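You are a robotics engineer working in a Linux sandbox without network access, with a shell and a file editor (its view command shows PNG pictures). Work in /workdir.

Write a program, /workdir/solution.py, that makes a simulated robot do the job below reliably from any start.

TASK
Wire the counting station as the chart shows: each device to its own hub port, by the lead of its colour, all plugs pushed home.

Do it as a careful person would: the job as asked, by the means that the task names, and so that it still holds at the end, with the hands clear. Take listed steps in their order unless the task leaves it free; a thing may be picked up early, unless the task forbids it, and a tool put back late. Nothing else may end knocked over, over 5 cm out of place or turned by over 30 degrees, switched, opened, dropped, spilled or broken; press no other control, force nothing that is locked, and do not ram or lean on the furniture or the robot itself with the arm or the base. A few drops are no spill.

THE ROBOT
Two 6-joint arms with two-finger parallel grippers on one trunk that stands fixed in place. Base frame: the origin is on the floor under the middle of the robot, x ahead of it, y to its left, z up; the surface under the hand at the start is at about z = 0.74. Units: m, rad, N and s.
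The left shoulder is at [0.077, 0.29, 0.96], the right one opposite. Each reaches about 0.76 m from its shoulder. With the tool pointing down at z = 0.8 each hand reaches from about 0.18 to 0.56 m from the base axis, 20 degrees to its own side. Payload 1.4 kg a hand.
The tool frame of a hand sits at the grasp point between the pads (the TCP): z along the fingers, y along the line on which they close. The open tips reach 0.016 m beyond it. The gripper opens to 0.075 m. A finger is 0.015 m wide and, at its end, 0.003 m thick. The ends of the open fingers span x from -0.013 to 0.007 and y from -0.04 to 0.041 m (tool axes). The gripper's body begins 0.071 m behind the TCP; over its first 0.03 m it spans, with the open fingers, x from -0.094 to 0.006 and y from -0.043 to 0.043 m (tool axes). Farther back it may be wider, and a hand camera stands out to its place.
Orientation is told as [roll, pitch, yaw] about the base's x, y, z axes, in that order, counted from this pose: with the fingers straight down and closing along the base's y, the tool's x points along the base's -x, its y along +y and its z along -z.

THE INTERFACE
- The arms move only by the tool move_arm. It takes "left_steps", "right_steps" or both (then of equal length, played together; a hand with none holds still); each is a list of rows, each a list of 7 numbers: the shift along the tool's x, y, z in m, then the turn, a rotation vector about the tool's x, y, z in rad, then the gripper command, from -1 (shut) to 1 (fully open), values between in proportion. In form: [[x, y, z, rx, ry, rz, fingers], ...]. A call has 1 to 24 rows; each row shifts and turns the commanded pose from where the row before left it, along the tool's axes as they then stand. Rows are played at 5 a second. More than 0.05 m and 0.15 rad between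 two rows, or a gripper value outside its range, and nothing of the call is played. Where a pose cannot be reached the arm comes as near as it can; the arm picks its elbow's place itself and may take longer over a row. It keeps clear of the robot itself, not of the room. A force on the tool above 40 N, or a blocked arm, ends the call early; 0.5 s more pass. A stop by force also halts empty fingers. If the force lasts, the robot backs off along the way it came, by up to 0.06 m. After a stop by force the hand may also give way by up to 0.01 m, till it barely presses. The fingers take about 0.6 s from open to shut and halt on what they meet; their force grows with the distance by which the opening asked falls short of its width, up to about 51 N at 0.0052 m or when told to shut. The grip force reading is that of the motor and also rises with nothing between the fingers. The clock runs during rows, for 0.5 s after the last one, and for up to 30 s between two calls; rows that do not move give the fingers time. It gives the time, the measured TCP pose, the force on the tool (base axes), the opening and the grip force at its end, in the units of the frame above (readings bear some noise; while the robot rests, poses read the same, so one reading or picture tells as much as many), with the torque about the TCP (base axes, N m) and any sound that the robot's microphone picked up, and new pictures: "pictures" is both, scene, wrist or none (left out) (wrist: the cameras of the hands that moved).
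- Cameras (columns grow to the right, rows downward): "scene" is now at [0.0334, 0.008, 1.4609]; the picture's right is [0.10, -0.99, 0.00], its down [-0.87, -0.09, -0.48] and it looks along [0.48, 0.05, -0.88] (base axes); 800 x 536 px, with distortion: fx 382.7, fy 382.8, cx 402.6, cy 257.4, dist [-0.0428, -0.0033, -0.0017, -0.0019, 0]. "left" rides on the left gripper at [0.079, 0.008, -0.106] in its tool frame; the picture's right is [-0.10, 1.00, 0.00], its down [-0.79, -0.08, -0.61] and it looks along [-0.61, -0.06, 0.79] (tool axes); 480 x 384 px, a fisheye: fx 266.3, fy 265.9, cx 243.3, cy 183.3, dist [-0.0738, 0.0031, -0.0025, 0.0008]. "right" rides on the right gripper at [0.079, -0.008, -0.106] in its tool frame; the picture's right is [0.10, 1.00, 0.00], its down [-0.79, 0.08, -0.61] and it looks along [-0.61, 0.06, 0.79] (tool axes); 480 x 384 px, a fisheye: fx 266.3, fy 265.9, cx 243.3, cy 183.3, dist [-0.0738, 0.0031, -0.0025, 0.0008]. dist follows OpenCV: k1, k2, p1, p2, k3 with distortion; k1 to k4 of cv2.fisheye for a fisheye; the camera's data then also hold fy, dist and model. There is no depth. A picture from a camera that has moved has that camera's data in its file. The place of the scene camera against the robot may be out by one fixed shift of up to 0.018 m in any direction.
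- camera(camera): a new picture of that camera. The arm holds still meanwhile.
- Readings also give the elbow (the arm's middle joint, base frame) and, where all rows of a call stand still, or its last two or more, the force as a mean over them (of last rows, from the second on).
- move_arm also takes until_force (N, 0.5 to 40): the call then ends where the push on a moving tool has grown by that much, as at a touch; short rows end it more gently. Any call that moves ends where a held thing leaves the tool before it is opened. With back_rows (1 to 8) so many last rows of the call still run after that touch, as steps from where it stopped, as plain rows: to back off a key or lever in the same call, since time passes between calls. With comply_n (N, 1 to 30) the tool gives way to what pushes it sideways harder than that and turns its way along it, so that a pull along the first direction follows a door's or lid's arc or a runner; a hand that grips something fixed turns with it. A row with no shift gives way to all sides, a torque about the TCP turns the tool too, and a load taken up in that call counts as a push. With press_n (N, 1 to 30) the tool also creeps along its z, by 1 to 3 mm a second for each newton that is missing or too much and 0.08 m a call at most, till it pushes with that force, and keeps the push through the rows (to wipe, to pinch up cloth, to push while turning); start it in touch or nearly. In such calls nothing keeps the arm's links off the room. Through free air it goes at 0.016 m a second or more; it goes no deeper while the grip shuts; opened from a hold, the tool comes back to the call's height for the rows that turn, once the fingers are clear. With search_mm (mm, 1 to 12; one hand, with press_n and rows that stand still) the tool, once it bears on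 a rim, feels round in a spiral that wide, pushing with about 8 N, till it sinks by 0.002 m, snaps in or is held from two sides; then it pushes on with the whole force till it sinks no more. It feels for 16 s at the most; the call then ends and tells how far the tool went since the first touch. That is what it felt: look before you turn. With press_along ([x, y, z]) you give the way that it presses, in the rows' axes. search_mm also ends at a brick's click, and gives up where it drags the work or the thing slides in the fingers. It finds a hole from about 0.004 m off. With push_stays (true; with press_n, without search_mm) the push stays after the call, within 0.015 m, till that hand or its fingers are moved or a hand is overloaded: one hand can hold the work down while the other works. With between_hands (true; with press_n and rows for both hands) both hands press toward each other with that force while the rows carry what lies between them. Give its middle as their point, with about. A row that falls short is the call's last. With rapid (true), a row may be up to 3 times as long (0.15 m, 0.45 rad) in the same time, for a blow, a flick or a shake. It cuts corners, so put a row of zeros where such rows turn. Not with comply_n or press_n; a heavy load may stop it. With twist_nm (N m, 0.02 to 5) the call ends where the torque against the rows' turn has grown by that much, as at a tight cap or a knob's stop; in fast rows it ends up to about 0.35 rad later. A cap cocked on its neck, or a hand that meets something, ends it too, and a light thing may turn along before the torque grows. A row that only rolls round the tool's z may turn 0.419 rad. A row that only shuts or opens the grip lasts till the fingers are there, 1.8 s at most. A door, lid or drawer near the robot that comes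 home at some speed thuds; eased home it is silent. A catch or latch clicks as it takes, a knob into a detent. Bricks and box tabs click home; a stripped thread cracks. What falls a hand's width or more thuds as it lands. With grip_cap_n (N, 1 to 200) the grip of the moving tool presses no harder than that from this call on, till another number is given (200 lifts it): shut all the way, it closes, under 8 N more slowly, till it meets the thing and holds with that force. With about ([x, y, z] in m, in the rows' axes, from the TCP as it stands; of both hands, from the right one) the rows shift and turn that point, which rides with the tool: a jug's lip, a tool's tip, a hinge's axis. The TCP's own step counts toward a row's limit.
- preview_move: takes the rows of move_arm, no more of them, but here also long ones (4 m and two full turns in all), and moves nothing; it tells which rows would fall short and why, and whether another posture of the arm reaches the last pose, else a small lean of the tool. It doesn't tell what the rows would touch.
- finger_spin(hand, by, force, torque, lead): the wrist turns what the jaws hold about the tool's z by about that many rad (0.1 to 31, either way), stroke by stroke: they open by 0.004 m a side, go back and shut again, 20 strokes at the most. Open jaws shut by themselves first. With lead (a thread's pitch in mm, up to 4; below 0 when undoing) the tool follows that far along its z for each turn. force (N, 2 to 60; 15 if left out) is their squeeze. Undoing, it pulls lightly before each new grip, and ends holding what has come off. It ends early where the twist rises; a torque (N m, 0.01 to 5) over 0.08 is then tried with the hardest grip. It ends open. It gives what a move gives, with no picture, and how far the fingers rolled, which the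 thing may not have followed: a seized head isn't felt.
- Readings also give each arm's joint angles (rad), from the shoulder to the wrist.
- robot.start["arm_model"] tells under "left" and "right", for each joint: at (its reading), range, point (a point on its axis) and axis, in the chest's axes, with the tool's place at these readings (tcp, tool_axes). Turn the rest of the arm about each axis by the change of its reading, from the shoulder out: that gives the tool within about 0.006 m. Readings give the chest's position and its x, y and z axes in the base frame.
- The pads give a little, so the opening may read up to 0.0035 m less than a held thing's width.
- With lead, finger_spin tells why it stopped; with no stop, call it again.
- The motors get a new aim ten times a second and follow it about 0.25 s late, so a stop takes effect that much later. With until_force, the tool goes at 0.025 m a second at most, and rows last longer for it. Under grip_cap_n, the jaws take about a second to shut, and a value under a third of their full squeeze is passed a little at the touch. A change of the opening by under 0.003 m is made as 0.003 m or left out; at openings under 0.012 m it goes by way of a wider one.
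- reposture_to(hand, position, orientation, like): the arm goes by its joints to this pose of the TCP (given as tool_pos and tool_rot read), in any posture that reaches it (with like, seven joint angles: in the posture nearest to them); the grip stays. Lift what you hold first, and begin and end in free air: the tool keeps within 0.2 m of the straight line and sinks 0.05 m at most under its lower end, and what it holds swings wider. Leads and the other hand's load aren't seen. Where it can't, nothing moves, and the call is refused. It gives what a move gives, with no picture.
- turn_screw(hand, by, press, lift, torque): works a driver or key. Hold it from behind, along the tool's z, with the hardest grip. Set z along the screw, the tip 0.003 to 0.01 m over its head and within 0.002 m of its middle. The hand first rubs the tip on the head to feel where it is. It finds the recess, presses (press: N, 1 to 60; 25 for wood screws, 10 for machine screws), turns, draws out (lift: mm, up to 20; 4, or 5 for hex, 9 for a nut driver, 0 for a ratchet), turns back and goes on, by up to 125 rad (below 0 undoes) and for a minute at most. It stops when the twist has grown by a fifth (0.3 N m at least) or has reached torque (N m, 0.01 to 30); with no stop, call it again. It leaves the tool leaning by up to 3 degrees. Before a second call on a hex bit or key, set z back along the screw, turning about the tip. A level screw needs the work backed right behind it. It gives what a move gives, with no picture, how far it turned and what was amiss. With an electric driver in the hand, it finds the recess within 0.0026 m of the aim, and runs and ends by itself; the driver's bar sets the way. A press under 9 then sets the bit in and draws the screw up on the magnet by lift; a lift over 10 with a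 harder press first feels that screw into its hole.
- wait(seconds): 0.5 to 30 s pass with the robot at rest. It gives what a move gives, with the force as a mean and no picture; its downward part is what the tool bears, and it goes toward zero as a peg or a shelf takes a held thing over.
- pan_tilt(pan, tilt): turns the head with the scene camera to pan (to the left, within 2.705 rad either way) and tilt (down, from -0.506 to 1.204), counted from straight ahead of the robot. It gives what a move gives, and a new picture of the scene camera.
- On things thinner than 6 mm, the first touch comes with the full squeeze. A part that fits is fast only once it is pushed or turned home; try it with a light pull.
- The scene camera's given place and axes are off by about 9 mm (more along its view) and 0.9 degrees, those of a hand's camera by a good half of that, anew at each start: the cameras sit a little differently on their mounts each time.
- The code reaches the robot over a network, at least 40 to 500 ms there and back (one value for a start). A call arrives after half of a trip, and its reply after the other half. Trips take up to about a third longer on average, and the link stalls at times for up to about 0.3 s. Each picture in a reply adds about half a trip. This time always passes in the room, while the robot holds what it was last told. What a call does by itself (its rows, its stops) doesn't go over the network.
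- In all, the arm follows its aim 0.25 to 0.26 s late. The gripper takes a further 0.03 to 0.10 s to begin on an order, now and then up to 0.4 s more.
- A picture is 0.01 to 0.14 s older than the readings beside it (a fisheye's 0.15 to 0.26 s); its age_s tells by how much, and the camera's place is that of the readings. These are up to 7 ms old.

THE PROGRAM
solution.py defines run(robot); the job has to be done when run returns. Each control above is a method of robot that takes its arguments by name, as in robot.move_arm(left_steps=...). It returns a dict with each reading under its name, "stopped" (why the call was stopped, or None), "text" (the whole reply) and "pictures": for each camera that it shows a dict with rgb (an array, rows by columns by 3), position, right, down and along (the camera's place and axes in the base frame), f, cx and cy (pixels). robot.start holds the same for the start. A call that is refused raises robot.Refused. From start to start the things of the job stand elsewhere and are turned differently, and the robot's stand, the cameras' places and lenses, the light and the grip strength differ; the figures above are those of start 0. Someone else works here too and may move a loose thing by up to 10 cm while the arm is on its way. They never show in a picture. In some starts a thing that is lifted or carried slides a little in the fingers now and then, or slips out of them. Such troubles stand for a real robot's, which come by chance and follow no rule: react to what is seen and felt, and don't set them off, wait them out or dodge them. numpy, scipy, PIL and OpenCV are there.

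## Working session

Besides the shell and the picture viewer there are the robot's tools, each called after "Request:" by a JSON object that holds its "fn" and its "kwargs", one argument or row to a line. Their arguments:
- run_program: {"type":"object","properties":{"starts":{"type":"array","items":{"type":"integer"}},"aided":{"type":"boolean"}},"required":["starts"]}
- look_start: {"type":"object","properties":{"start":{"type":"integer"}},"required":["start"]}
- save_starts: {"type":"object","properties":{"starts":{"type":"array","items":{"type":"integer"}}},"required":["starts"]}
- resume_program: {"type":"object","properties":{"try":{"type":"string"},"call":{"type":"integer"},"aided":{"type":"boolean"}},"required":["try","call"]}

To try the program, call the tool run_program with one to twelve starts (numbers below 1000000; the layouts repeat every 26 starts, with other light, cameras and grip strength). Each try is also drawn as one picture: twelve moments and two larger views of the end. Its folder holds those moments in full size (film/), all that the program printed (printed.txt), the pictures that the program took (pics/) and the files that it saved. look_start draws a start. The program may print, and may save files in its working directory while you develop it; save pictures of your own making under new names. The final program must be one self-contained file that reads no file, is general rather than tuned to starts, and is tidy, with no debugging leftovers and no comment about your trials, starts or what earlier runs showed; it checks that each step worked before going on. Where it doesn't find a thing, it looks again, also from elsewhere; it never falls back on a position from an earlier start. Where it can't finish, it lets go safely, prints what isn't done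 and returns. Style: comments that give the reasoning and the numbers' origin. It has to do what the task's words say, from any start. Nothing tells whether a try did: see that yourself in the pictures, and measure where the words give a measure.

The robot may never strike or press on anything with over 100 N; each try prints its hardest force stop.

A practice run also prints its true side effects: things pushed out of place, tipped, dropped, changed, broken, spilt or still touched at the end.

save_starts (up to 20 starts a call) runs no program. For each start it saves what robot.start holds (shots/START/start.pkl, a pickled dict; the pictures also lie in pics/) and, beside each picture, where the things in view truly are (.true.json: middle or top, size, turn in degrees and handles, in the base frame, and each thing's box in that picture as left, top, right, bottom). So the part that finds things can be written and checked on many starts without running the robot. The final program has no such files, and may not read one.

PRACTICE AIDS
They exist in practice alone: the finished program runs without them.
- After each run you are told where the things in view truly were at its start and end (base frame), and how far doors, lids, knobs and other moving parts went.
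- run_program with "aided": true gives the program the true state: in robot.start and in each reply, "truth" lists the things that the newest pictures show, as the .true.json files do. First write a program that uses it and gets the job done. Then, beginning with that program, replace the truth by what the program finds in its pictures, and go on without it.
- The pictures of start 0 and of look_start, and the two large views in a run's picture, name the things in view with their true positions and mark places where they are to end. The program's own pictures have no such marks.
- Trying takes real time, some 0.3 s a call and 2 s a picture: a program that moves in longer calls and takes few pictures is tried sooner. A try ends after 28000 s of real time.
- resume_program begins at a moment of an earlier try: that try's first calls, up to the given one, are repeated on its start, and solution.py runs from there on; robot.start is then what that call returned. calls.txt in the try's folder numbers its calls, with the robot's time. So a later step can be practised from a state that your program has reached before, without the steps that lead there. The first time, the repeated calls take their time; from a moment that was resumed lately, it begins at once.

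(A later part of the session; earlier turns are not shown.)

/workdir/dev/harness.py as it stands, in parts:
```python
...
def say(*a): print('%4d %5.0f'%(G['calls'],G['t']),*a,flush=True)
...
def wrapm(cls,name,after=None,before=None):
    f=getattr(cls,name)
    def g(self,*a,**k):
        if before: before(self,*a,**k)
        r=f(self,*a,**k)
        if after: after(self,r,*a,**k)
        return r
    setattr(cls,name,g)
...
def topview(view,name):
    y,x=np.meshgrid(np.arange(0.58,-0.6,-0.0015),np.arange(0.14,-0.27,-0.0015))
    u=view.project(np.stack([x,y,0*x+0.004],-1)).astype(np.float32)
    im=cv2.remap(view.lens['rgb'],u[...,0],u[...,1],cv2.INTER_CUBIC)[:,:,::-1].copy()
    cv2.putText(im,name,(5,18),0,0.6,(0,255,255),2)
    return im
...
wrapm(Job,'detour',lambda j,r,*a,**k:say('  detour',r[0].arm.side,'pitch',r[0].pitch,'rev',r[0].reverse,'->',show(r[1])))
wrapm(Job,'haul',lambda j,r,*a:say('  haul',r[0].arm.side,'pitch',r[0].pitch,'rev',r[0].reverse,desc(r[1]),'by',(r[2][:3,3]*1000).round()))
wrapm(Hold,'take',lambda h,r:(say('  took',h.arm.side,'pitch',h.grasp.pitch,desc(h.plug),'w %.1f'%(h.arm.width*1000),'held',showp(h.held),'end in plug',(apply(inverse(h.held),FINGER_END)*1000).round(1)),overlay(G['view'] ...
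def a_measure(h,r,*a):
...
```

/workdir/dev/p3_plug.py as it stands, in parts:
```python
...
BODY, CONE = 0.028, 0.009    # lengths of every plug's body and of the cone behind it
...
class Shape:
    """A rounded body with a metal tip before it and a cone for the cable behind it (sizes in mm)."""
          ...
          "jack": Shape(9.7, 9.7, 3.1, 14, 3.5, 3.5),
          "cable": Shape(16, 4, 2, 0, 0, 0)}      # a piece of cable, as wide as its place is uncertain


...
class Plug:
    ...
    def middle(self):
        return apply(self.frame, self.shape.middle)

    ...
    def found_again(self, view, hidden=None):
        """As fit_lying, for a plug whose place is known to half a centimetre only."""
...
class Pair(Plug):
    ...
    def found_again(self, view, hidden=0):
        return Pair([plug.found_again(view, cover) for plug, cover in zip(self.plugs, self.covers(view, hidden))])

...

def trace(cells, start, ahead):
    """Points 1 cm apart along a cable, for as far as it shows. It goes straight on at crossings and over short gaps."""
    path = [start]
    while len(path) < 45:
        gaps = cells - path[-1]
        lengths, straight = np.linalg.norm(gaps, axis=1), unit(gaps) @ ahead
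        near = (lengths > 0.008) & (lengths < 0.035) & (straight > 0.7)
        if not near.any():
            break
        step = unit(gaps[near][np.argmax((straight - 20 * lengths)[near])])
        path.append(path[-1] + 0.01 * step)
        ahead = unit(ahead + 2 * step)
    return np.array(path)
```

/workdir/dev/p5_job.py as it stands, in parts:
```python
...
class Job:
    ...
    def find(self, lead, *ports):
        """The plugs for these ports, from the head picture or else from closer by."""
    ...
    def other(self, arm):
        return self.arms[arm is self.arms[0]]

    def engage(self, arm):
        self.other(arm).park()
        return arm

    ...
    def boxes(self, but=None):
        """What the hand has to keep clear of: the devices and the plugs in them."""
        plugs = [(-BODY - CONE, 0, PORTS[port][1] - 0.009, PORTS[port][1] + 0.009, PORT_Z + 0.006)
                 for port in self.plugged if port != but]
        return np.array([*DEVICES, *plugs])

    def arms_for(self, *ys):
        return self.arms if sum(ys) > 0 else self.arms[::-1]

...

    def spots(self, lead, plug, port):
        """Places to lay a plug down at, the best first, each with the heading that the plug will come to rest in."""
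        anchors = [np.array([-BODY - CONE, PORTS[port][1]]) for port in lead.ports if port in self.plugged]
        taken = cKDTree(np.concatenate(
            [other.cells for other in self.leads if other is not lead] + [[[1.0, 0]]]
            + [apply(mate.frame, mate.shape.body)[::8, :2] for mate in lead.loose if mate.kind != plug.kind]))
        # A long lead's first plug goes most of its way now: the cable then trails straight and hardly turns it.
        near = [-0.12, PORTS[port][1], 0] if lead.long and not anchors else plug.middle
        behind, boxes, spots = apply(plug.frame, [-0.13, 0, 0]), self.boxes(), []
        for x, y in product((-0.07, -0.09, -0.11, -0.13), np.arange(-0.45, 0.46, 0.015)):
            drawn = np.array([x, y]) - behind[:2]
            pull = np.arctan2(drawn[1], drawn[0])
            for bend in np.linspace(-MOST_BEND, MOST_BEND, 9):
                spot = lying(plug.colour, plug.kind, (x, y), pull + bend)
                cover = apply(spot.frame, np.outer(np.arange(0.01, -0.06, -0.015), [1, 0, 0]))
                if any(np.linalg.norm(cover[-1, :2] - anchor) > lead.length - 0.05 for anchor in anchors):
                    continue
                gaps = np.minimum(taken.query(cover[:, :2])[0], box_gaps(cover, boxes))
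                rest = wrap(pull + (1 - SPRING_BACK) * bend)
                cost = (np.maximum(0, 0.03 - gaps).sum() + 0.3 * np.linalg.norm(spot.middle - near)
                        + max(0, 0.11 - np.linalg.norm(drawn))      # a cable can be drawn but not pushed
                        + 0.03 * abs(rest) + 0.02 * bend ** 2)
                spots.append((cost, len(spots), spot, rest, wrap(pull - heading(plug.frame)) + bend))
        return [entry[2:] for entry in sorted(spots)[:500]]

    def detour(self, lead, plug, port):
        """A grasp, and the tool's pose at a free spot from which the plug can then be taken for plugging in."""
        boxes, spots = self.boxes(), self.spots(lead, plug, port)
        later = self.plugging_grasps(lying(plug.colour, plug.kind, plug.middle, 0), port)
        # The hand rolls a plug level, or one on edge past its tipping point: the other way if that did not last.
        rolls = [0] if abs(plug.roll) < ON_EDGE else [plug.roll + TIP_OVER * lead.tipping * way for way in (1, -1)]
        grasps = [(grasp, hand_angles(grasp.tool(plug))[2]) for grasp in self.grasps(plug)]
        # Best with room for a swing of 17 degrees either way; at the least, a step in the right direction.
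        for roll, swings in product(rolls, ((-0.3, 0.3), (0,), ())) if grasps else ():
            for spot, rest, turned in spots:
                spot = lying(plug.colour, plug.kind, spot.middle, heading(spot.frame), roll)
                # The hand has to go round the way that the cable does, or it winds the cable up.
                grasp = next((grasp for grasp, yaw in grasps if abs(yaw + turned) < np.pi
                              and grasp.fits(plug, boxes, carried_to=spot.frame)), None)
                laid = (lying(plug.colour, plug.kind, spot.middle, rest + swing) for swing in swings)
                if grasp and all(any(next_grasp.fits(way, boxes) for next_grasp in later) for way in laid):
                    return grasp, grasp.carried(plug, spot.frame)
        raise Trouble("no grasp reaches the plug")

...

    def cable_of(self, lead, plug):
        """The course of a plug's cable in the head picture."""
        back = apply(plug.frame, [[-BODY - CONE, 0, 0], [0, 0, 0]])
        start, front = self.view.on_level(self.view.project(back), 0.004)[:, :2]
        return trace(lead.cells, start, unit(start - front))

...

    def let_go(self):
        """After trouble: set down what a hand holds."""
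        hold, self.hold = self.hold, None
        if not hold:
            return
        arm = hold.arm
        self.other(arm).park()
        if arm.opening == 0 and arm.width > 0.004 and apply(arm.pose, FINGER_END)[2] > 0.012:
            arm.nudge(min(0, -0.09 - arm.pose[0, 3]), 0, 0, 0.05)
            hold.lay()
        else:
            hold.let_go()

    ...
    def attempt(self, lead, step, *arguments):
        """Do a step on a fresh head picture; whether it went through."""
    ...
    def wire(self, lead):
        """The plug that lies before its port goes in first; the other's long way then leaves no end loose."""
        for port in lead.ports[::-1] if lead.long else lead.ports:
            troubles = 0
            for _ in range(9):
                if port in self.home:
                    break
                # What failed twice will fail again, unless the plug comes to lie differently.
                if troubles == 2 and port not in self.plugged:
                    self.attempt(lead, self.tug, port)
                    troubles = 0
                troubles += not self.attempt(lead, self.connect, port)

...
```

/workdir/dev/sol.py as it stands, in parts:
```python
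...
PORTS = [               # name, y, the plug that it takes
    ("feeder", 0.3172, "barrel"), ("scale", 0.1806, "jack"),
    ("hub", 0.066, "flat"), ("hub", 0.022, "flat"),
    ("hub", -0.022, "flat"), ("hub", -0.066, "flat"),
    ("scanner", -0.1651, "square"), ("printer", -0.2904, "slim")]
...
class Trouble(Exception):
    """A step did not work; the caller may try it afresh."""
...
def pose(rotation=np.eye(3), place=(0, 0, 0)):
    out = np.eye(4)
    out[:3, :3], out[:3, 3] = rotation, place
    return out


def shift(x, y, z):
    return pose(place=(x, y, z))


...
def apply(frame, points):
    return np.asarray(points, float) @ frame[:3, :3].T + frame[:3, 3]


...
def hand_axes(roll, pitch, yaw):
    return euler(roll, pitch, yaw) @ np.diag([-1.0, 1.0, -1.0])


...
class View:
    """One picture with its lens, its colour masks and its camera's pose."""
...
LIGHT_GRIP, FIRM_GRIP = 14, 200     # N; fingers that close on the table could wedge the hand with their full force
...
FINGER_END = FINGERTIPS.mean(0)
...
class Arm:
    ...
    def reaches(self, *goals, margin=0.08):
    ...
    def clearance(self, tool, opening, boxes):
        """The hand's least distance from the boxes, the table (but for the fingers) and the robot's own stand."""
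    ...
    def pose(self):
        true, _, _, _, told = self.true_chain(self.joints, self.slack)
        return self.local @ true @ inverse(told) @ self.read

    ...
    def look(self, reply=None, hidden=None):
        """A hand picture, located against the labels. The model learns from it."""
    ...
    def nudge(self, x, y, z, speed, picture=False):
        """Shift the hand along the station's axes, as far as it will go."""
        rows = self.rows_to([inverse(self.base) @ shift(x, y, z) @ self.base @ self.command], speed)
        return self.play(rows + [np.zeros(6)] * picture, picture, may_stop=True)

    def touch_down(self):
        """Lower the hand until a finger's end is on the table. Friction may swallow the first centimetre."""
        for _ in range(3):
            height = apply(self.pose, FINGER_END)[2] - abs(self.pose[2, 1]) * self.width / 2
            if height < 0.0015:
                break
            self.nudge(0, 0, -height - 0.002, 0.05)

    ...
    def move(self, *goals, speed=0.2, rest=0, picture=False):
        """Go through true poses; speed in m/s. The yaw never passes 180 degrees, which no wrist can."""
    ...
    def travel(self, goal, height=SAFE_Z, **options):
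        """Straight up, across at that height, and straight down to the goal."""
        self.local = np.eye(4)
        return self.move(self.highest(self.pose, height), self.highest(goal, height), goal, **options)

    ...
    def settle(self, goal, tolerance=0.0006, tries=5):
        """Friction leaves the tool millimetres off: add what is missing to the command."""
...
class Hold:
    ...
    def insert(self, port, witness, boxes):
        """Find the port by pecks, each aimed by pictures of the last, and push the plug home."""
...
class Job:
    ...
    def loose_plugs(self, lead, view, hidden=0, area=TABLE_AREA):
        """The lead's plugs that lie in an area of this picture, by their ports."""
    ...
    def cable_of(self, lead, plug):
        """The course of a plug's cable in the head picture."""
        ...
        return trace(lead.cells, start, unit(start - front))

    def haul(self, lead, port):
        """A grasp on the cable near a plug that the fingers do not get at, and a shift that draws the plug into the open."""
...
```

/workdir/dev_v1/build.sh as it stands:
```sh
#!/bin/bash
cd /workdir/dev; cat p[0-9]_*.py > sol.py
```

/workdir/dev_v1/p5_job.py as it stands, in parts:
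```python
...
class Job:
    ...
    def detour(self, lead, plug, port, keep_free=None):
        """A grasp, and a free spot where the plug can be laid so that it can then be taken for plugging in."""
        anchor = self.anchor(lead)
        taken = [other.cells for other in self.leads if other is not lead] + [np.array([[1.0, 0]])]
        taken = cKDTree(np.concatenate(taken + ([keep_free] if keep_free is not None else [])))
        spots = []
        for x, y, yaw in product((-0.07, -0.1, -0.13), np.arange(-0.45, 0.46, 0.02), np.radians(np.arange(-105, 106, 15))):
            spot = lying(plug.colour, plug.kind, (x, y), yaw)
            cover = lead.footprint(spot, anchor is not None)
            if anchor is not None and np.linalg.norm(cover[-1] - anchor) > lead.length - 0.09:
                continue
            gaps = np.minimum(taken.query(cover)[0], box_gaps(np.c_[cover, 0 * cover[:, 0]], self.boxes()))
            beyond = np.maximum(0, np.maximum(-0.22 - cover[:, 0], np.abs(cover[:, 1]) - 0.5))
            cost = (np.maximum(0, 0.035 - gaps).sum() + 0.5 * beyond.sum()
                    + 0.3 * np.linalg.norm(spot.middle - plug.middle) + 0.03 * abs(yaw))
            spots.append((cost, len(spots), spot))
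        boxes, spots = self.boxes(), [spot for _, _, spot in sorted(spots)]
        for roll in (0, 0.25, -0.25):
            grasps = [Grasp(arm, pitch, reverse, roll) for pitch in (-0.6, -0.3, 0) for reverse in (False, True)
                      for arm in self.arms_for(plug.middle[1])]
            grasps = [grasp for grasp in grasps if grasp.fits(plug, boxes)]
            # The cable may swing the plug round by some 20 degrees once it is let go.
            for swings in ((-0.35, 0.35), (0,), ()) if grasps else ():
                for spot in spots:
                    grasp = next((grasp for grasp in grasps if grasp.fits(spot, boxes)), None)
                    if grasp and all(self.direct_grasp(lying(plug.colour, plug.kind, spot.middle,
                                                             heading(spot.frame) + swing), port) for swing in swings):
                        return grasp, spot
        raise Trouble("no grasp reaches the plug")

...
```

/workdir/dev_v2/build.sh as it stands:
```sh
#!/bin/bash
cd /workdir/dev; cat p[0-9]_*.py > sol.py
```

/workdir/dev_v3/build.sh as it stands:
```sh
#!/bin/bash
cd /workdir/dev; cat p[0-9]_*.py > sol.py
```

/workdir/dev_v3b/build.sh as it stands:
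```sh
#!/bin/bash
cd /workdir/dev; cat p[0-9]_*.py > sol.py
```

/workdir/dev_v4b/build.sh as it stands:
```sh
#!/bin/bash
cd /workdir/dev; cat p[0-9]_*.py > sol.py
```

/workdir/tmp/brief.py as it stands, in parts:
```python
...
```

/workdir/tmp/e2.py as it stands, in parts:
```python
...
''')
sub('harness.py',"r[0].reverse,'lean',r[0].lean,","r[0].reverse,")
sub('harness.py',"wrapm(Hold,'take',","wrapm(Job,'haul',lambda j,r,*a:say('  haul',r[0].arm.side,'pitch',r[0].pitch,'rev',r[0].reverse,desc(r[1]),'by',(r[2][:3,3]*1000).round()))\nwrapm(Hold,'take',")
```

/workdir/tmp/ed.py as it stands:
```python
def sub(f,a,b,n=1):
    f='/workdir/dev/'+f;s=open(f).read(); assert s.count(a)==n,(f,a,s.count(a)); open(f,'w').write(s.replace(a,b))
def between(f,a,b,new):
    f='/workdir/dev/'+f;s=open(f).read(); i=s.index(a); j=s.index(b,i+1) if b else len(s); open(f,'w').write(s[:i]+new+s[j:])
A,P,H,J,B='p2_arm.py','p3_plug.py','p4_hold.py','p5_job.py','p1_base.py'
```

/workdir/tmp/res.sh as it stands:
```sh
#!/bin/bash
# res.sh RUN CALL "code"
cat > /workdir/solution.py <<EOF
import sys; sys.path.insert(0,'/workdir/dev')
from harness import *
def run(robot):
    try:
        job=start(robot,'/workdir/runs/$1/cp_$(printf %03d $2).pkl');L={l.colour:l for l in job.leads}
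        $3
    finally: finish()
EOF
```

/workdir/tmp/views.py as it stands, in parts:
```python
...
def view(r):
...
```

Request:
{"fn": "resume_program", "kwargs": {
  "try": "028_start0",
  "call": 337
}}

```text
start 0: the program ran to its end; ended at 677 s after 14 calls; force stops 0; side effects: none; picture: runs/029_start0/film.png
truly, at the start (base frame, m): green lead middle [0.471, 0.413, 0.744]; green flat plug middle [0.395, 0.313, 0.745], turned 71.0 degrees; green barrel plug middle [0.41, 0.359, 0.745], turned 71.0 degrees; blue lead middle [0.368, -0.11, 0.742]; blue flat plug middle [0.345, -0.018, 0.745], turned 0.0 degrees; blue jack plug middle [0.393, -0.015, 0.745], turned 0.0 degrees; red lead middle [0.401, 0.227, 0.742]; red flat plug middle [0.394, 0.135, 0.745], turned 160.0 degrees; red square plug middle [0.348, 0.15, 0.746], turned 160.0 degrees; yellow lead middle [0.468, -0.372, 0.742]; yellow flat plug middle [0.335, -0.363, 0.745], turned 76.0 degrees; yellow slim plug middle [0.348, -0.317, 0.744], turned 76.0 degrees; wiring chart middle [0.698, 0.005, 0.873], turned -100.0 degrees
truly, at the end (base frame, m): green lead middle [0.356, 0.274, 0.751]; green flat plug middle [0.451, 0.283, 0.745], turned 179.0 degrees; green barrel plug middle [0.446, 0.325, 0.777], turned -91.0 degrees; blue lead middle [0.37, 0.134, 0.76]; blue flat plug middle [0.446, 0.076, 0.776], turned -90.0 degrees; blue jack plug middle [0.448, 0.19, 0.776], turned -90.0 degrees; red lead middle [0.361, -0.105, 0.76]; red flat plug middle [0.446, -0.056, 0.776], turned -90.0 degrees; red square plug middle [0.448, -0.155, 0.776], turned -90.0 degrees; yellow lead middle [0.334, -0.146, 0.756]; yellow flat plug middle [0.446, -0.012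, 0.775], turned -90.0 degrees; yellow slim plug middle [0.444, -0.28, 0.775], turned -91.0 degrees; blank block middle [0.378, -0.591, 0.75], turned -13.0 degrees; letter f block middle [0.376, -0.649, 0.752], turned -78.0 degrees; figure five block middle [0.436, -0.591, 0.752], turned -84.0 degrees; letter r block middle [0.439, -0.644, 0.752], turned -76.0 degrees
```

```bash
cd /workdir; cut -c1-150 runs/029_start0/log.txt | head -20; cat > tmp/haul.py <<'E'
import sys;sys.path.insert(0,'/workdir/tmp');import os;os.chdir('/workdir/tmp')
from views import *
from harness import *
def load(run,call):
    d='/workdir/runs/'+run
    job,_=pickle.load(open(d+'/cp_%03d.pkl'%call,'rb'));job.__dict__.setdefault('home',set(job.plugged))
    v=View(job.view.lens);v.pose=job.view.pose;job.view=v
    return job
def draw(job,paths,pts=()):
    im=topview(job.view,'');im=cv2.resize(im,None,fx=2,fy=2,interpolation=cv2.INTER_CUBIC)
    f=lambda p:(int((0.58-p[1])/0.00075),int((0.14-p[0])/0.00075))
    for l in job.leads:
        for c in l.cells: cv2.circle(im,f(c),1,(0,0,0),-1)
    for path in paths:
        for c in path: cv2.circle(im,f(c),3,(255,0,255),-1)
    for c in pts: cv2.circle(im,f(c),6,(0,255,255),2)
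    return im
if __name__=='__main__':
    T=[]
    for a in sys.argv[1:]:
        run,call,col,port=a.split(',');port=int(port)
        job=load(run,int(call));lead=[l for l in job.leads if l.colour==col][0]
        P={**job.loose_plugs(lead,job.view),**job.plugged}
        paths=[job.cable_of(lead,P[p]) for p in lead.ports if P[p]];pts=[]
        try: g,c,m=job.haul(lead,port);pts=[c.middle,c.middle+m[:3,3]]
        except Trouble as e: print(e)
        T.append(draw(job,paths,pts))
    cv2.imwrite('/workdir/tmp/a.png',np.vstack(T))
E
python3 tmp/haul.py 028_start0,337,green,3 028_start0,325,green,3
```

```text
 338     0 SURVEY home [0, 1, 2, 4, 5, 6, 7]
 338     0   sees radi green flat( -10, 275, -91) s460 f0.77 m0.86
green lead: no grasp reaches the plug
 339     0 SURVEY home [0, 1, 2, 4, 5, 6, 7]
 339     0   sees radi green flat( -10, 276, -91) s461 f0.75 m0.90
green lead: no grasp reaches the plug
 340     0 SURVEY home [0, 1, 2, 4, 5, 6, 7]
 340     0   sees radi green flat( -10, 275, -87) s466 f0.78 m0.84
green lead: no grasp reaches the cable
 341     0 SURVEY home [0, 1, 2, 4, 5, 6, 7]
 341     0   sees radi green flat( -10, 275, -88) s461 f0.77 m0.82
green lead: no grasp reaches the plug
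 342     0 SURVEY home [0, 1, 2, 4, 5, 6, 7]
 342     0   sees radi green flat( -10, 275, -91) s462 f0.76 m0.89
green lead: no grasp reaches the plug
 343     0 SURVEY home [0, 1, 2, 4, 5, 6, 7]
 343     0   sees radi green flat( -10, 276, -91) s462 f0.76 m0.89
green lead: no grasp reaches the cable
 344     0 SURVEY home [0, 1, 2, 4, 5, 6, 7]
 344     0   sees radi green flat( -10, 276, -91) s466 f0.76 m0.90
   0     0   sees radi green flat( -10, 275, -88) s472 f0.77 m0.88
   0     0   sees radi green flat( -10, 275, -88) s472 f0.77 m0.88
no grasp reaches the cable
   0     0   sees radi green flat( -29, 265,-107) s430 f0.72 m0.89
   0     0   sees radi green flat( -29, 265,-107) s430 f0.72 m0.89
no grasp reaches the cable
```

View /workdir/tmp/a.png

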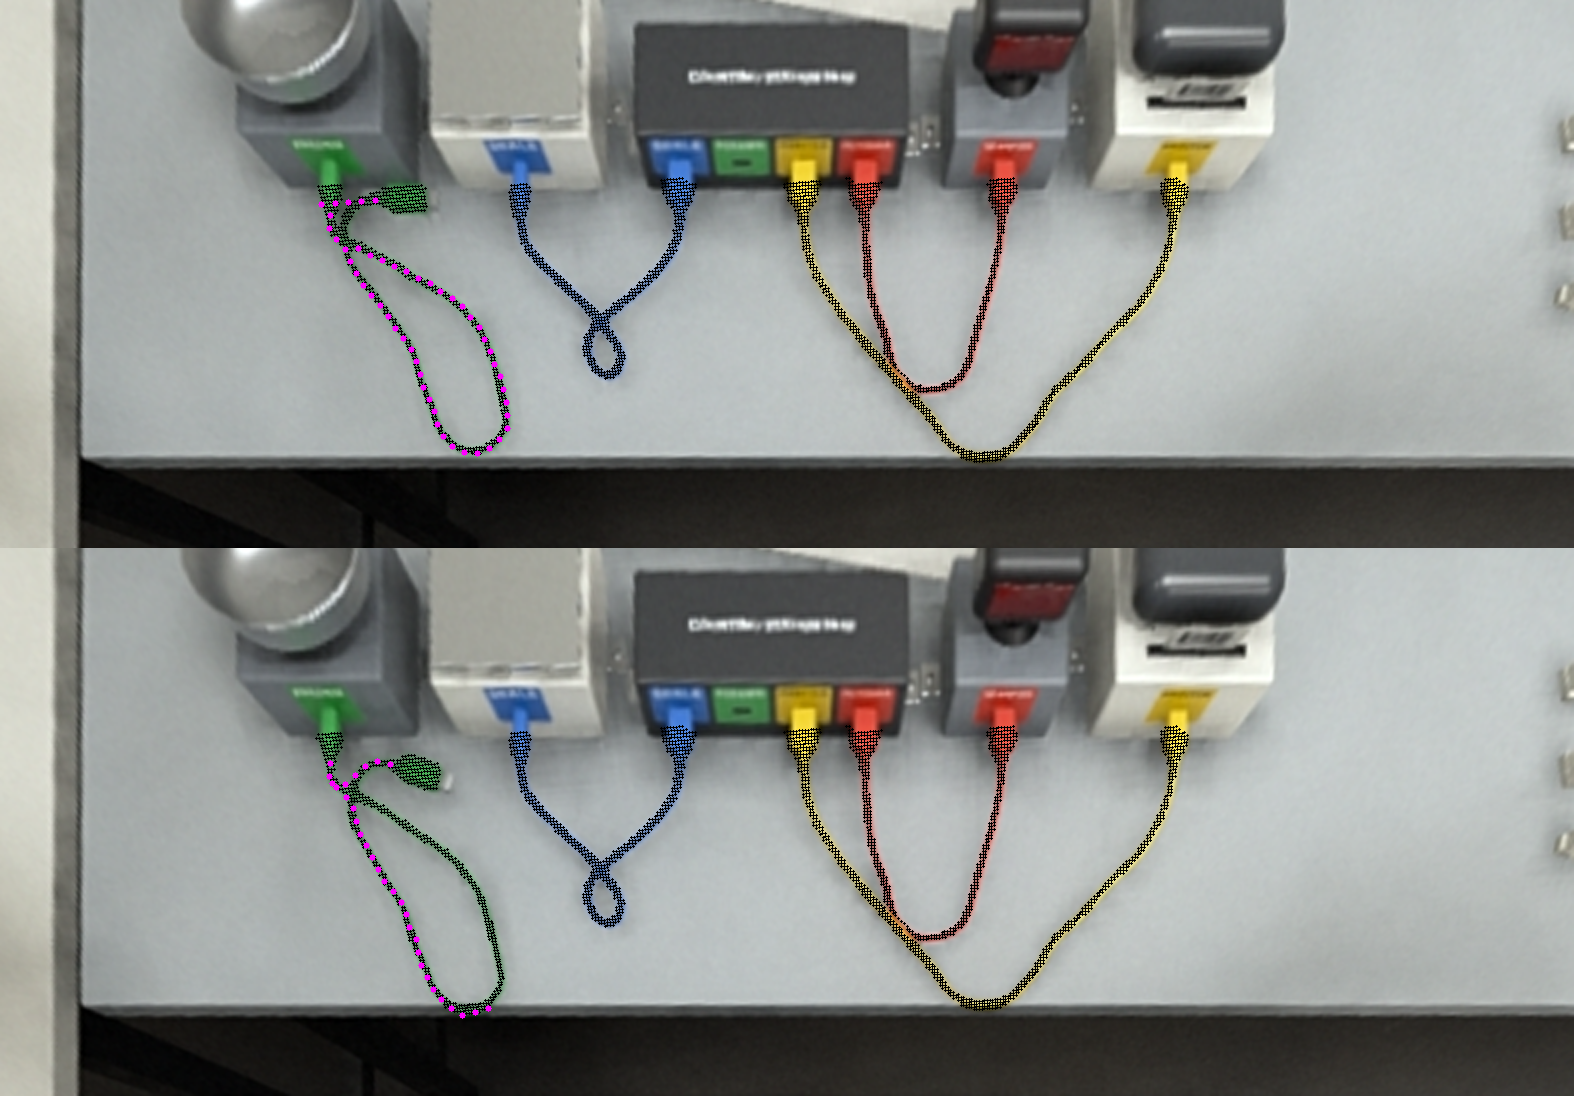

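```bash
cd /workdir; cp dev/p5_job.py tmp/p5_with_haul.py; cp dev/p3_plug.py tmp/p3_with_trace.py; cat > tmp/e3.py <<'E'
import sys;sys.path.insert(0,'/workdir/tmp')
from ed import *
sub(P,''',
          "cable": Shape(16, 4, 2, 0, 0, 0)}      # a piece of cable, as wide as its place is uncertain''','}')
between(P,'\n\ndef trace(',None,'')
sub(A,'''    def touch_down(self):
        """Lower the hand until a finger's end is on the table. Friction may swallow the first centimetre."""
        for _ in range(3):
            height = apply(self.pose, FINGER_END)[2] - abs(self.pose[2, 1]) * self.width / 2''','''    def touch_down(self, level=0.0):
        """Lower the hand until a finger's end is at that level. Friction may swallow the first centimetre."""
        for _ in range(3):
            height = apply(self.pose, FINGER_END)[2] - abs(self.pose[2, 1]) * self.width / 2 - level''')
between(J,'    def cable_of(self','    def let_go(self):','''    def slide(self, lead, port):
        """Shut fingers press on a plug that they do not get round, and slide it into the open."""
        plug, = self.find(lead, port)
        taken = self.clutter(lead, plug)
        places = [np.array([x, y]) for x in (-0.09, -0.12) for y in plug.middle[1] + np.arange(-0.12, 0.121, 0.02)
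                  if abs(y) < 0.44 and self.within_length(lead, [x, y])]
        place = min(places, default=plug.middle[:2] * [0, 1] + [-0.1, 0], key=lambda place: (
            0.2 * abs(np.linalg.norm(place - plug.middle[:2]) - 0.08) - min(0.04, taken.query(place)[0])))

        def tool(axes, middle):
            return pose(axes, middle * [1, 1, 2] - axes @ FINGER_END)

        for pitch, yaw, arm in product((-0.4, -0.7, -0.9, 0), (0, 0.6, -0.6, 1.2, -1.2), self.arms_for(plug.middle[1])):
            ends = [tool(hand_axes(0, pitch, yaw), middle) for middle in (plug.middle, np.r_[place, plug.middle[2]])]
            if all(arm.clearance(end, 0, self.boxes()) > 0.004 and arm.reaches(end, shift(0, 0, 0.05) @ end) for end in ends):
                break
        else:
            raise Trouble("no finger reaches the plug")
        self.engage(arm).opening = 0.04
        seen = plug.found_again(arm.look(arm.travel(shift(-0.02, 0, 0.05) @ ends[0], picture=True)))
        if seen.match < 0.55:
            raise Trouble("the plug is not where it was seen")
        above = shift(0, 0, 0.008) @ tool(ends[0][:3, :3], seen.middle)
        arm.opening, arm.squeeze = 0, FIRM_GRIP
        arm.move(shift(0, 0, 0.03) @ above, above, speed=0.06)
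        arm.settle(above, 0.0015, 3)
        arm.touch_down(2 * seen.middle[2])
        arm.nudge(0, 0, -0.008, 0.04)       # the soft joints make some 4 N of this
        arm.nudge(*(place - seen.middle[:2]), 0, 0.04)
        arm.nudge(0, 0, 0.04, 0.08)
        lead.wrong.clear()

''')
sub(J,'self.attempt(lead, self.tug, port)','self.attempt(lead, self.slide, port)')
between(J,'    def spots(self','        # A long lead\'s first','''    def clutter(self, lead, plug):
        """All that lies on the table but for this plug and its cable."""
        return cKDTree(np.concatenate(
            [other.cells for other in self.leads if other is not lead] + [[[1.0, 0]]]
            + [mate.footprint / 1000 for mate in lead.loose if mate.kind != plug.kind]))

    def within_length(self, lead, place):
        """Whether the cable reaches this place without tugging at a plug that is in its port."""
        return all(np.hypot(place[0] + BODY + CONE, place[1] - PORTS[port][1]) < lead.length - 0.05
                   for port in lead.ports if port in self.plugged)

    def spots(self, lead, plug, port):
        """Places to lay a plug down at, the best first, each with the heading that the plug will come to rest in."""
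        taken = self.clutter(lead, plug)
''')
between(J,'        # A long lead\'s first','        behind, boxes','')
sub(J,"if any(np.linalg.norm(cover[-1, :2] - anchor) > lead.length - 0.05 for anchor in anchors):","if not self.within_length(lead, cover[-1]):")
sub(J,'spot.middle - near)','spot.middle - plug.middle)')
sub(J,'def spots(self, lead, plug, port):','def spots(self, lead, plug):')
sub(J,'self.spots(lead, plug, port)','self.spots(lead, plug)')
between('harness.py',"wrapm(Job,'haul'","wrapm(Hold,'take'","wrapm(Job,'slide',lambda j,r,*a:say('  slid'))\n")
E
python3 tmp/e3.py && bash dev/build.sh; sed -i "s/'haul'/'slid'/" tmp/brief.py; tmp/res.sh 028_start0 337 "job.survey();G['verb']=2;job.slide(L['green'],3);G['verb']=1;job.wire(L['green']);job.survey()"; tail -5 dev/p3_plug.py
```

```text
                # Standing on edge is the rarer way to lie, so it has to be clearly better.
                worth = (0.6 + 0.4 * plug.match) * (1 - 0.06 * (abs(plug.roll) > 1))
                plug.fill, plug.score = fill, share * covered / 1.5 ** 2 * worth
                found.append(plug)
    return found
```

Request:
{"fn": "resume_program", "kwargs": {
  "try": "028_start0",
  "call": 337
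}}

```text
start 0: the program crashed; ended at 665 s after 1 calls; force stops 0; side effects: none; picture: runs/030_start0/film.png
truly, at the start (base frame, m): green lead middle [0.471, 0.413, 0.744]; green flat plug middle [0.395, 0.313, 0.745], turned 71.0 degrees; green barrel plug middle [0.41, 0.359, 0.745], turned 71.0 degrees; blue lead middle [0.368, -0.11, 0.742]; blue flat plug middle [0.345, -0.018, 0.745], turned 0.0 degrees; blue jack plug middle [0.393, -0.015, 0.745], turned 0.0 degrees; red lead middle [0.401, 0.227, 0.742]; red flat plug middle [0.394, 0.135, 0.745], turned 160.0 degrees; red square plug middle [0.348, 0.15, 0.746], turned 160.0 degrees; yellow lead middle [0.468, -0.372, 0.742]; yellow flat plug middle [0.335, -0.363, 0.745], turned 76.0 degrees; yellow slim plug middle [0.348, -0.317, 0.744], turned 76.0 degrees; wiring chart middle [0.698, 0.005, 0.873], turned -100.0 degrees
truly, at the end (base frame, m): green lead middle [0.356, 0.274, 0.751]; green flat plug middle [0.451, 0.283, 0.745], turned 179.0 degrees; green barrel plug middle [0.446, 0.325, 0.777], turned -91.0 degrees; blue lead middle [0.37, 0.134, 0.76]; blue flat plug middle [0.446, 0.076, 0.776], turned -90.0 degrees; blue jack plug middle [0.448, 0.19, 0.776], turned -90.0 degrees; red lead middle [0.361, -0.105, 0.76]; red flat plug middle [0.446, -0.056, 0.776], turned -90.0 degrees; red square plug middle [0.448, -0.155, 0.776], turned -90.0 degrees; yellow lead middle [0.334, -0.146, 0.756]; yellow flat plug middle [0.446, -0.012, 0.775], turned -90.0 degrees; yellow slim plug middle [0.444, -0.28, 0.775], turned -91.0 degrees; blank block middle [0.378, -0.591, 0.75], turned -13.0 degrees; letter f block middle [0.376, -0.649, 0.752], turned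 -78.0 degrees; figure five block middle [0.436, -0.591, 0.752], turned -84.0 degrees; letter r block middle [0.439, -0.644, 0.752], turned -76.0 degrees
Traceback (most recent call last):
  File "solution.py", line 6, in run
    job.survey();G['verb']=2;job.slide(L['green'],3);G['verb']=1;job.wire(L['green']);job.survey()
                             ~~~~~~~~~^^^^^^^^^^^^^^
  File "/workdir/dev/harness.py", line 27, in g
    r=f(self,*a,**k)
  File "/workdir/dev/sol.py", line 1668, in slide
    raise Trouble("no finger reaches the plug")
sol.Trouble: no finger reaches the plug
```

```bash
cd /workdir; cat > tmp/sl.py <<'E'
from haul import *
job=load('028_start0',337)
for p,y in product((-0.4,-0.55,-0.7,-0.9,-1.0),(0,0.6,-0.6)):
    ax=hand_axes(0,p,y)
    out=[]
    for m in ([-0.01,0.275,0.009],[-0.015,0.275,0.009],[-0.09,0.275,0.009]):
        t=pose(ax,np.array(m)-ax@FINGER_END)
        out.append((round(1000*job.arms[0].clearance(t,0,job.boxes())),job.arms[0].reaches(t,shift(0,0,0.05)@t)))
    print(p,y,out)
E
cd tmp; python3 sl.py
```

```text
-0.4 0 [(0, True), (0, True), (31, True)]
-0.4 0.6 [(0, True), (0, True), (17, True)]
-0.4 -0.6 [(0, True), (0, True), (17, True)]
-0.55 0 [(0, True), (0, True), (43, True)]
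-0.55 0.6 [(0, True), (0, True), (34, True)]
-0.55 -0.6 [(0, True), (0, True), (33, True)]
-0.7 0 [(0, True), (0, True), (25, True)]
-0.7 0.6 [(0, True), (0, True), (25, True)]
-0.7 -0.6 [(0, True), (0, True), (25, True)]
-0.9 0 [(-3, True), (-3, True), (-3, True)]
-0.9 0.6 [(-3, True), (-3, True), (-3, True)]
-0.9 -0.6 [(-3, True), (-3, True), (-3, True)]
-1.0 0 [(-17, True), (-17, True), (-17, False)]
-1.0 0.6 [(-17, True), (-17, True), (-17, True)]
-1.0 -0.6 [(-17, True), (-17, True), (-17, True)]
```

```bash
cd /workdir; cat > tmp/e4.py <<'E'
import sys;sys.path.insert(0,'/workdir/tmp')
from ed import *
sub(J,'product((-0.4, -0.7, -0.9, 0), (0, 0.6','product((-0.4, -0.7, -0.8, -0.85, 0), (0, 0.6')
sub(J,'self.boxes()) > 0.004 and arm.reaches(end','self.boxes()) > 0.002 and arm.reaches(end')
E
python3 tmp/e4.py; bash dev/build.sh; cd tmp; sed -i 's/(-0.4,-0.55,-0.7,-0.9,-1.0)/(-0.75,-0.8,-0.85)/' sl.py; python3 sl.py
```

```text
-0.75 0 [(0, True), (0, True), (18, True)]
-0.75 0.6 [(0, True), (0, True), (18, True)]
-0.75 -0.6 [(0, True), (0, True), (18, True)]
-0.8 0 [(0, True), (3, True), (11, True)]
-0.8 0.6 [(0, True), (0, True), (11, True)]
-0.8 -0.6 [(0, True), (0, True), (11, True)]
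-0.85 0 [(3, True), (4, True), (4, True)]
-0.85 0.6 [(0, True), (3, True), (4, True)]
-0.85 -0.6 [(0, True), (2, True), (4, True)]
```

Request:
{"fn": "resume_program", "kwargs": {
  "try": "028_start0",
  "call": 337
}}

```text
start 0: the program ran to its end; ended at 757 s after 56 calls; force stops 0; side effects: none; picture: runs/031_start0/film.png
truly, at the start (base frame, m): green lead middle [0.471, 0.413, 0.744]; green flat plug middle [0.395, 0.313, 0.745], turned 71.0 degrees; green barrel plug middle [0.41, 0.359, 0.745], turned 71.0 degrees; blue lead middle [0.368, -0.11, 0.742]; blue flat plug middle [0.345, -0.018, 0.745], turned 0.0 degrees; blue jack plug middle [0.393, -0.015, 0.745], turned 0.0 degrees; red lead middle [0.401, 0.227, 0.742]; red flat plug middle [0.394, 0.135, 0.745], turned 160.0 degrees; red square plug middle [0.348, 0.15, 0.746], turned 160.0 degrees; yellow lead middle [0.468, -0.372, 0.742]; yellow flat plug middle [0.335, -0.363, 0.745], turned 76.0 degrees; yellow slim plug middle [0.348, -0.317, 0.744], turned 76.0 degrees; wiring chart middle [0.698, 0.005, 0.873], turned -100.0 degrees
truly, at the end (base frame, m): green lead middle [0.339, 0.289, 0.75]; green flat plug middle [0.451, 0.283, 0.745], turned -174.0 degrees; green barrel plug middle [0.446, 0.325, 0.775], turned -89.0 degrees; blue lead middle [0.37, 0.134, 0.76]; blue flat plug middle [0.446, 0.076, 0.776], turned -90.0 degrees; blue jack plug middle [0.448, 0.19, 0.776], turned -90.0 degrees; red lead middle [0.361, -0.105, 0.76]; red flat plug middle [0.446, -0.056, 0.776], turned -90.0 degrees; red square plug middle [0.448, -0.155, 0.776], turned -90.0 degrees; yellow lead middle [0.334, -0.146, 0.756]; yellow flat plug middle [0.446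, -0.012, 0.775], turned -90.0 degrees; yellow slim plug middle [0.444, -0.28, 0.775], turned -91.0 degrees; blank block middle [0.378, -0.591, 0.75], turned -13.0 degrees; letter f block middle [0.376, -0.649, 0.752], turned -78.0 degrees; figure five block middle [0.436, -0.591, 0.752], turned -84.0 degrees; letter r block middle [0.439, -0.644, 0.752], turned -76.0 degrees
```

```bash
cd /workdir; ls runs | tail -8; wc -l dev/*.py; cat solution.py; tail -c 6000 runs/031_start0/log.txt
```

```text
027_start6
028_start0
028_start1
028_start2
028_start4
029_start0
030_start0
031_start0
   107 dev/harness.py
    74 dev/lib0.py
   312 dev/p1_base.py
   369 dev/p2_arm.py
   290 dev/p3_plug.py
   283 dev/p4_hold.py
   494 dev/p5_job.py
  1748 dev/sol.py
  3677 total
import sys; sys.path.insert(0,'/workdir/dev')
from harness import *
def run(robot):
    try:
        job=start(robot,'/workdir/runs/028_start0/cp_337.pkl');L={l.colour:l for l in job.leads}
        job.survey();G['verb']=2;job.slide(L['green'],3);G['verb']=1;job.wire(L['green']);job.survey()
    finally: finish()
 338     0 SURVEY home [0, 1, 2, 4, 5, 6, 7]
 338     0   sees radi green flat( -10, 276, -91) s480 f0.78 m0.91
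 339   669       l [-35.7 277.1  75.9] [ -0.  -49.   -0.2] lag [2.8 1.7 2.4] F [-0.4  0.7  0.3] w 0.04
 339   669   hover green flat( -13, 275, -89) s0 f0.00 m0.76 tilt 1 off [-3.  -0.2 -0.1] marks 154
 340   671       l [-21.8 276.1  31.8] [ -0.2 -48.7   0.1] lag [-0.3  0.8  0.4] F [-0.4  0.5  1.1] w 0.0
 341   672       l [-21.1 276.1  22.6] [ -0.2 -48.9   0.2] lag [0.5 0.8 1.8] F [-0.6  0.   1.5] w 0.0
 342   673       l [-18.9 275.9  21.3] [ -0.3 -50.    0.2] lag [2.6 0.6 8.7] F [-7.8  0.8  8. ] w 0.0
 343   676       l [-79.9 277.8  26.6] [  0.9 -53.   -0. ] lag [18.5  3.7 13.8] F [ 1.4  0.3 -0.1] w 0.0
 344   677       l [-98.5 275.3  53.2] [  0.6 -48.5  -0.4] lag [-0.4  1.1 -1.2] F [-0.3 -0.9 -1.2] w 0.0
 344   677   slid
 347   680 SURVEY home [0, 1, 2, 4, 5, 6, 7]
 347   680   sees radi green flat( -11, 276, -84) s496 f0.80 m0.91
green lead: no grasp reaches the plug
 348   680 SURVEY home [0, 1, 2, 4, 5, 6, 7]
 348   680   sees radi green flat( -11, 276, -84) s490 f0.79 m0.90
green lead: no grasp reaches the plug
 349   680 SURVEY home [0, 1, 2, 4, 5, 6, 7]
 349   680   sees radi green flat( -11, 276, -84) s501 f0.81 m0.90
 350   688   hover green flat( -11, 275, -84) s0 f0.00 m0.95 tilt -1 off [-0.6 -0.6 -1.4] marks 149
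 355   696   slid
 358   699 SURVEY home [0, 1, 2, 4, 5, 6, 7]
 358   699   sees radi green flat( -11, 276, -84) s485 f0.79 m0.89
green lead: no grasp reaches the plug
 359   699 SURVEY home [0, 1, 2, 4, 5, 6, 7]
 359   699   sees radi green flat( -11, 275, -84) s482 f0.79 m0.87
green lead: no grasp reaches the plug
 360   699 SURVEY home [0, 1, 2, 4, 5, 6, 7]
 360   699   sees radi green flat( -11, 275, -84) s489 f0.79 m0.89
 361   706   hover green flat( -12, 275, -83) s0 f0.00 m0.96 tilt -0 off [-1.2 -0.4 -1. ] marks 152
 366   714   slid
 369   718 SURVEY home [0, 1, 2, 4, 5, 6, 7]
 369   718   sees radi green flat( -11, 275, -84) s482 f0.78 m0.89
green lead: no grasp reaches the plug
 370   718 SURVEY home [0, 1, 2, 4, 5, 6, 7]
 370   718   sees radi green flat( -11, 275, -84) s485 f0.79 m0.88
green lead: no grasp reaches the plug
 371   718 SURVEY home [0, 1, 2, 4, 5, 6, 7]
 371   718   sees radi green flat( -11, 275, -84) s482 f0.78 m0.89
 372   725   hover green flat( -11, 275, -84) s0 f0.00 m0.98 tilt -0 off [-0.8 -0.5 -1.3] marks 149
 378   733   slid
 381   737 SURVEY home [0, 1, 2, 4, 5, 6, 7]
 381   737   sees radi green flat( -10, 275, -84) s486 f0.79 m0.90
green lead: no grasp reaches the plug
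 382   737 SURVEY home [0, 1, 2, 4, 5, 6, 7]
 382   737   sees radi green flat( -10, 275, -84) s467 f0.75 m0.90
green lead: no grasp reaches the plug
 383   737 SURVEY home [0, 1, 2, 4, 5, 6, 7]
 383   737   sees radi green flat( -10, 275, -84) s500 f0.80 m0.93
 384   744   hover green flat( -12, 275, -84) s0 f0.00 m0.97 tilt -0 off [-1.2 -0.3 -1.1] marks 156
 389   752   slid
 392   755 SURVEY home [0, 1, 2, 4, 5, 6, 7]
 392   755   sees radi green flat( -10, 275, -84) s476 f0.77 m0.90
green lead: no grasp reaches the plug
 393   755 SURVEY home [0, 1, 2, 4, 5, 6, 7]
 393   755 END home [0, 1, 2, 4, 5, 6, 7] cpu 18 MB 183
```

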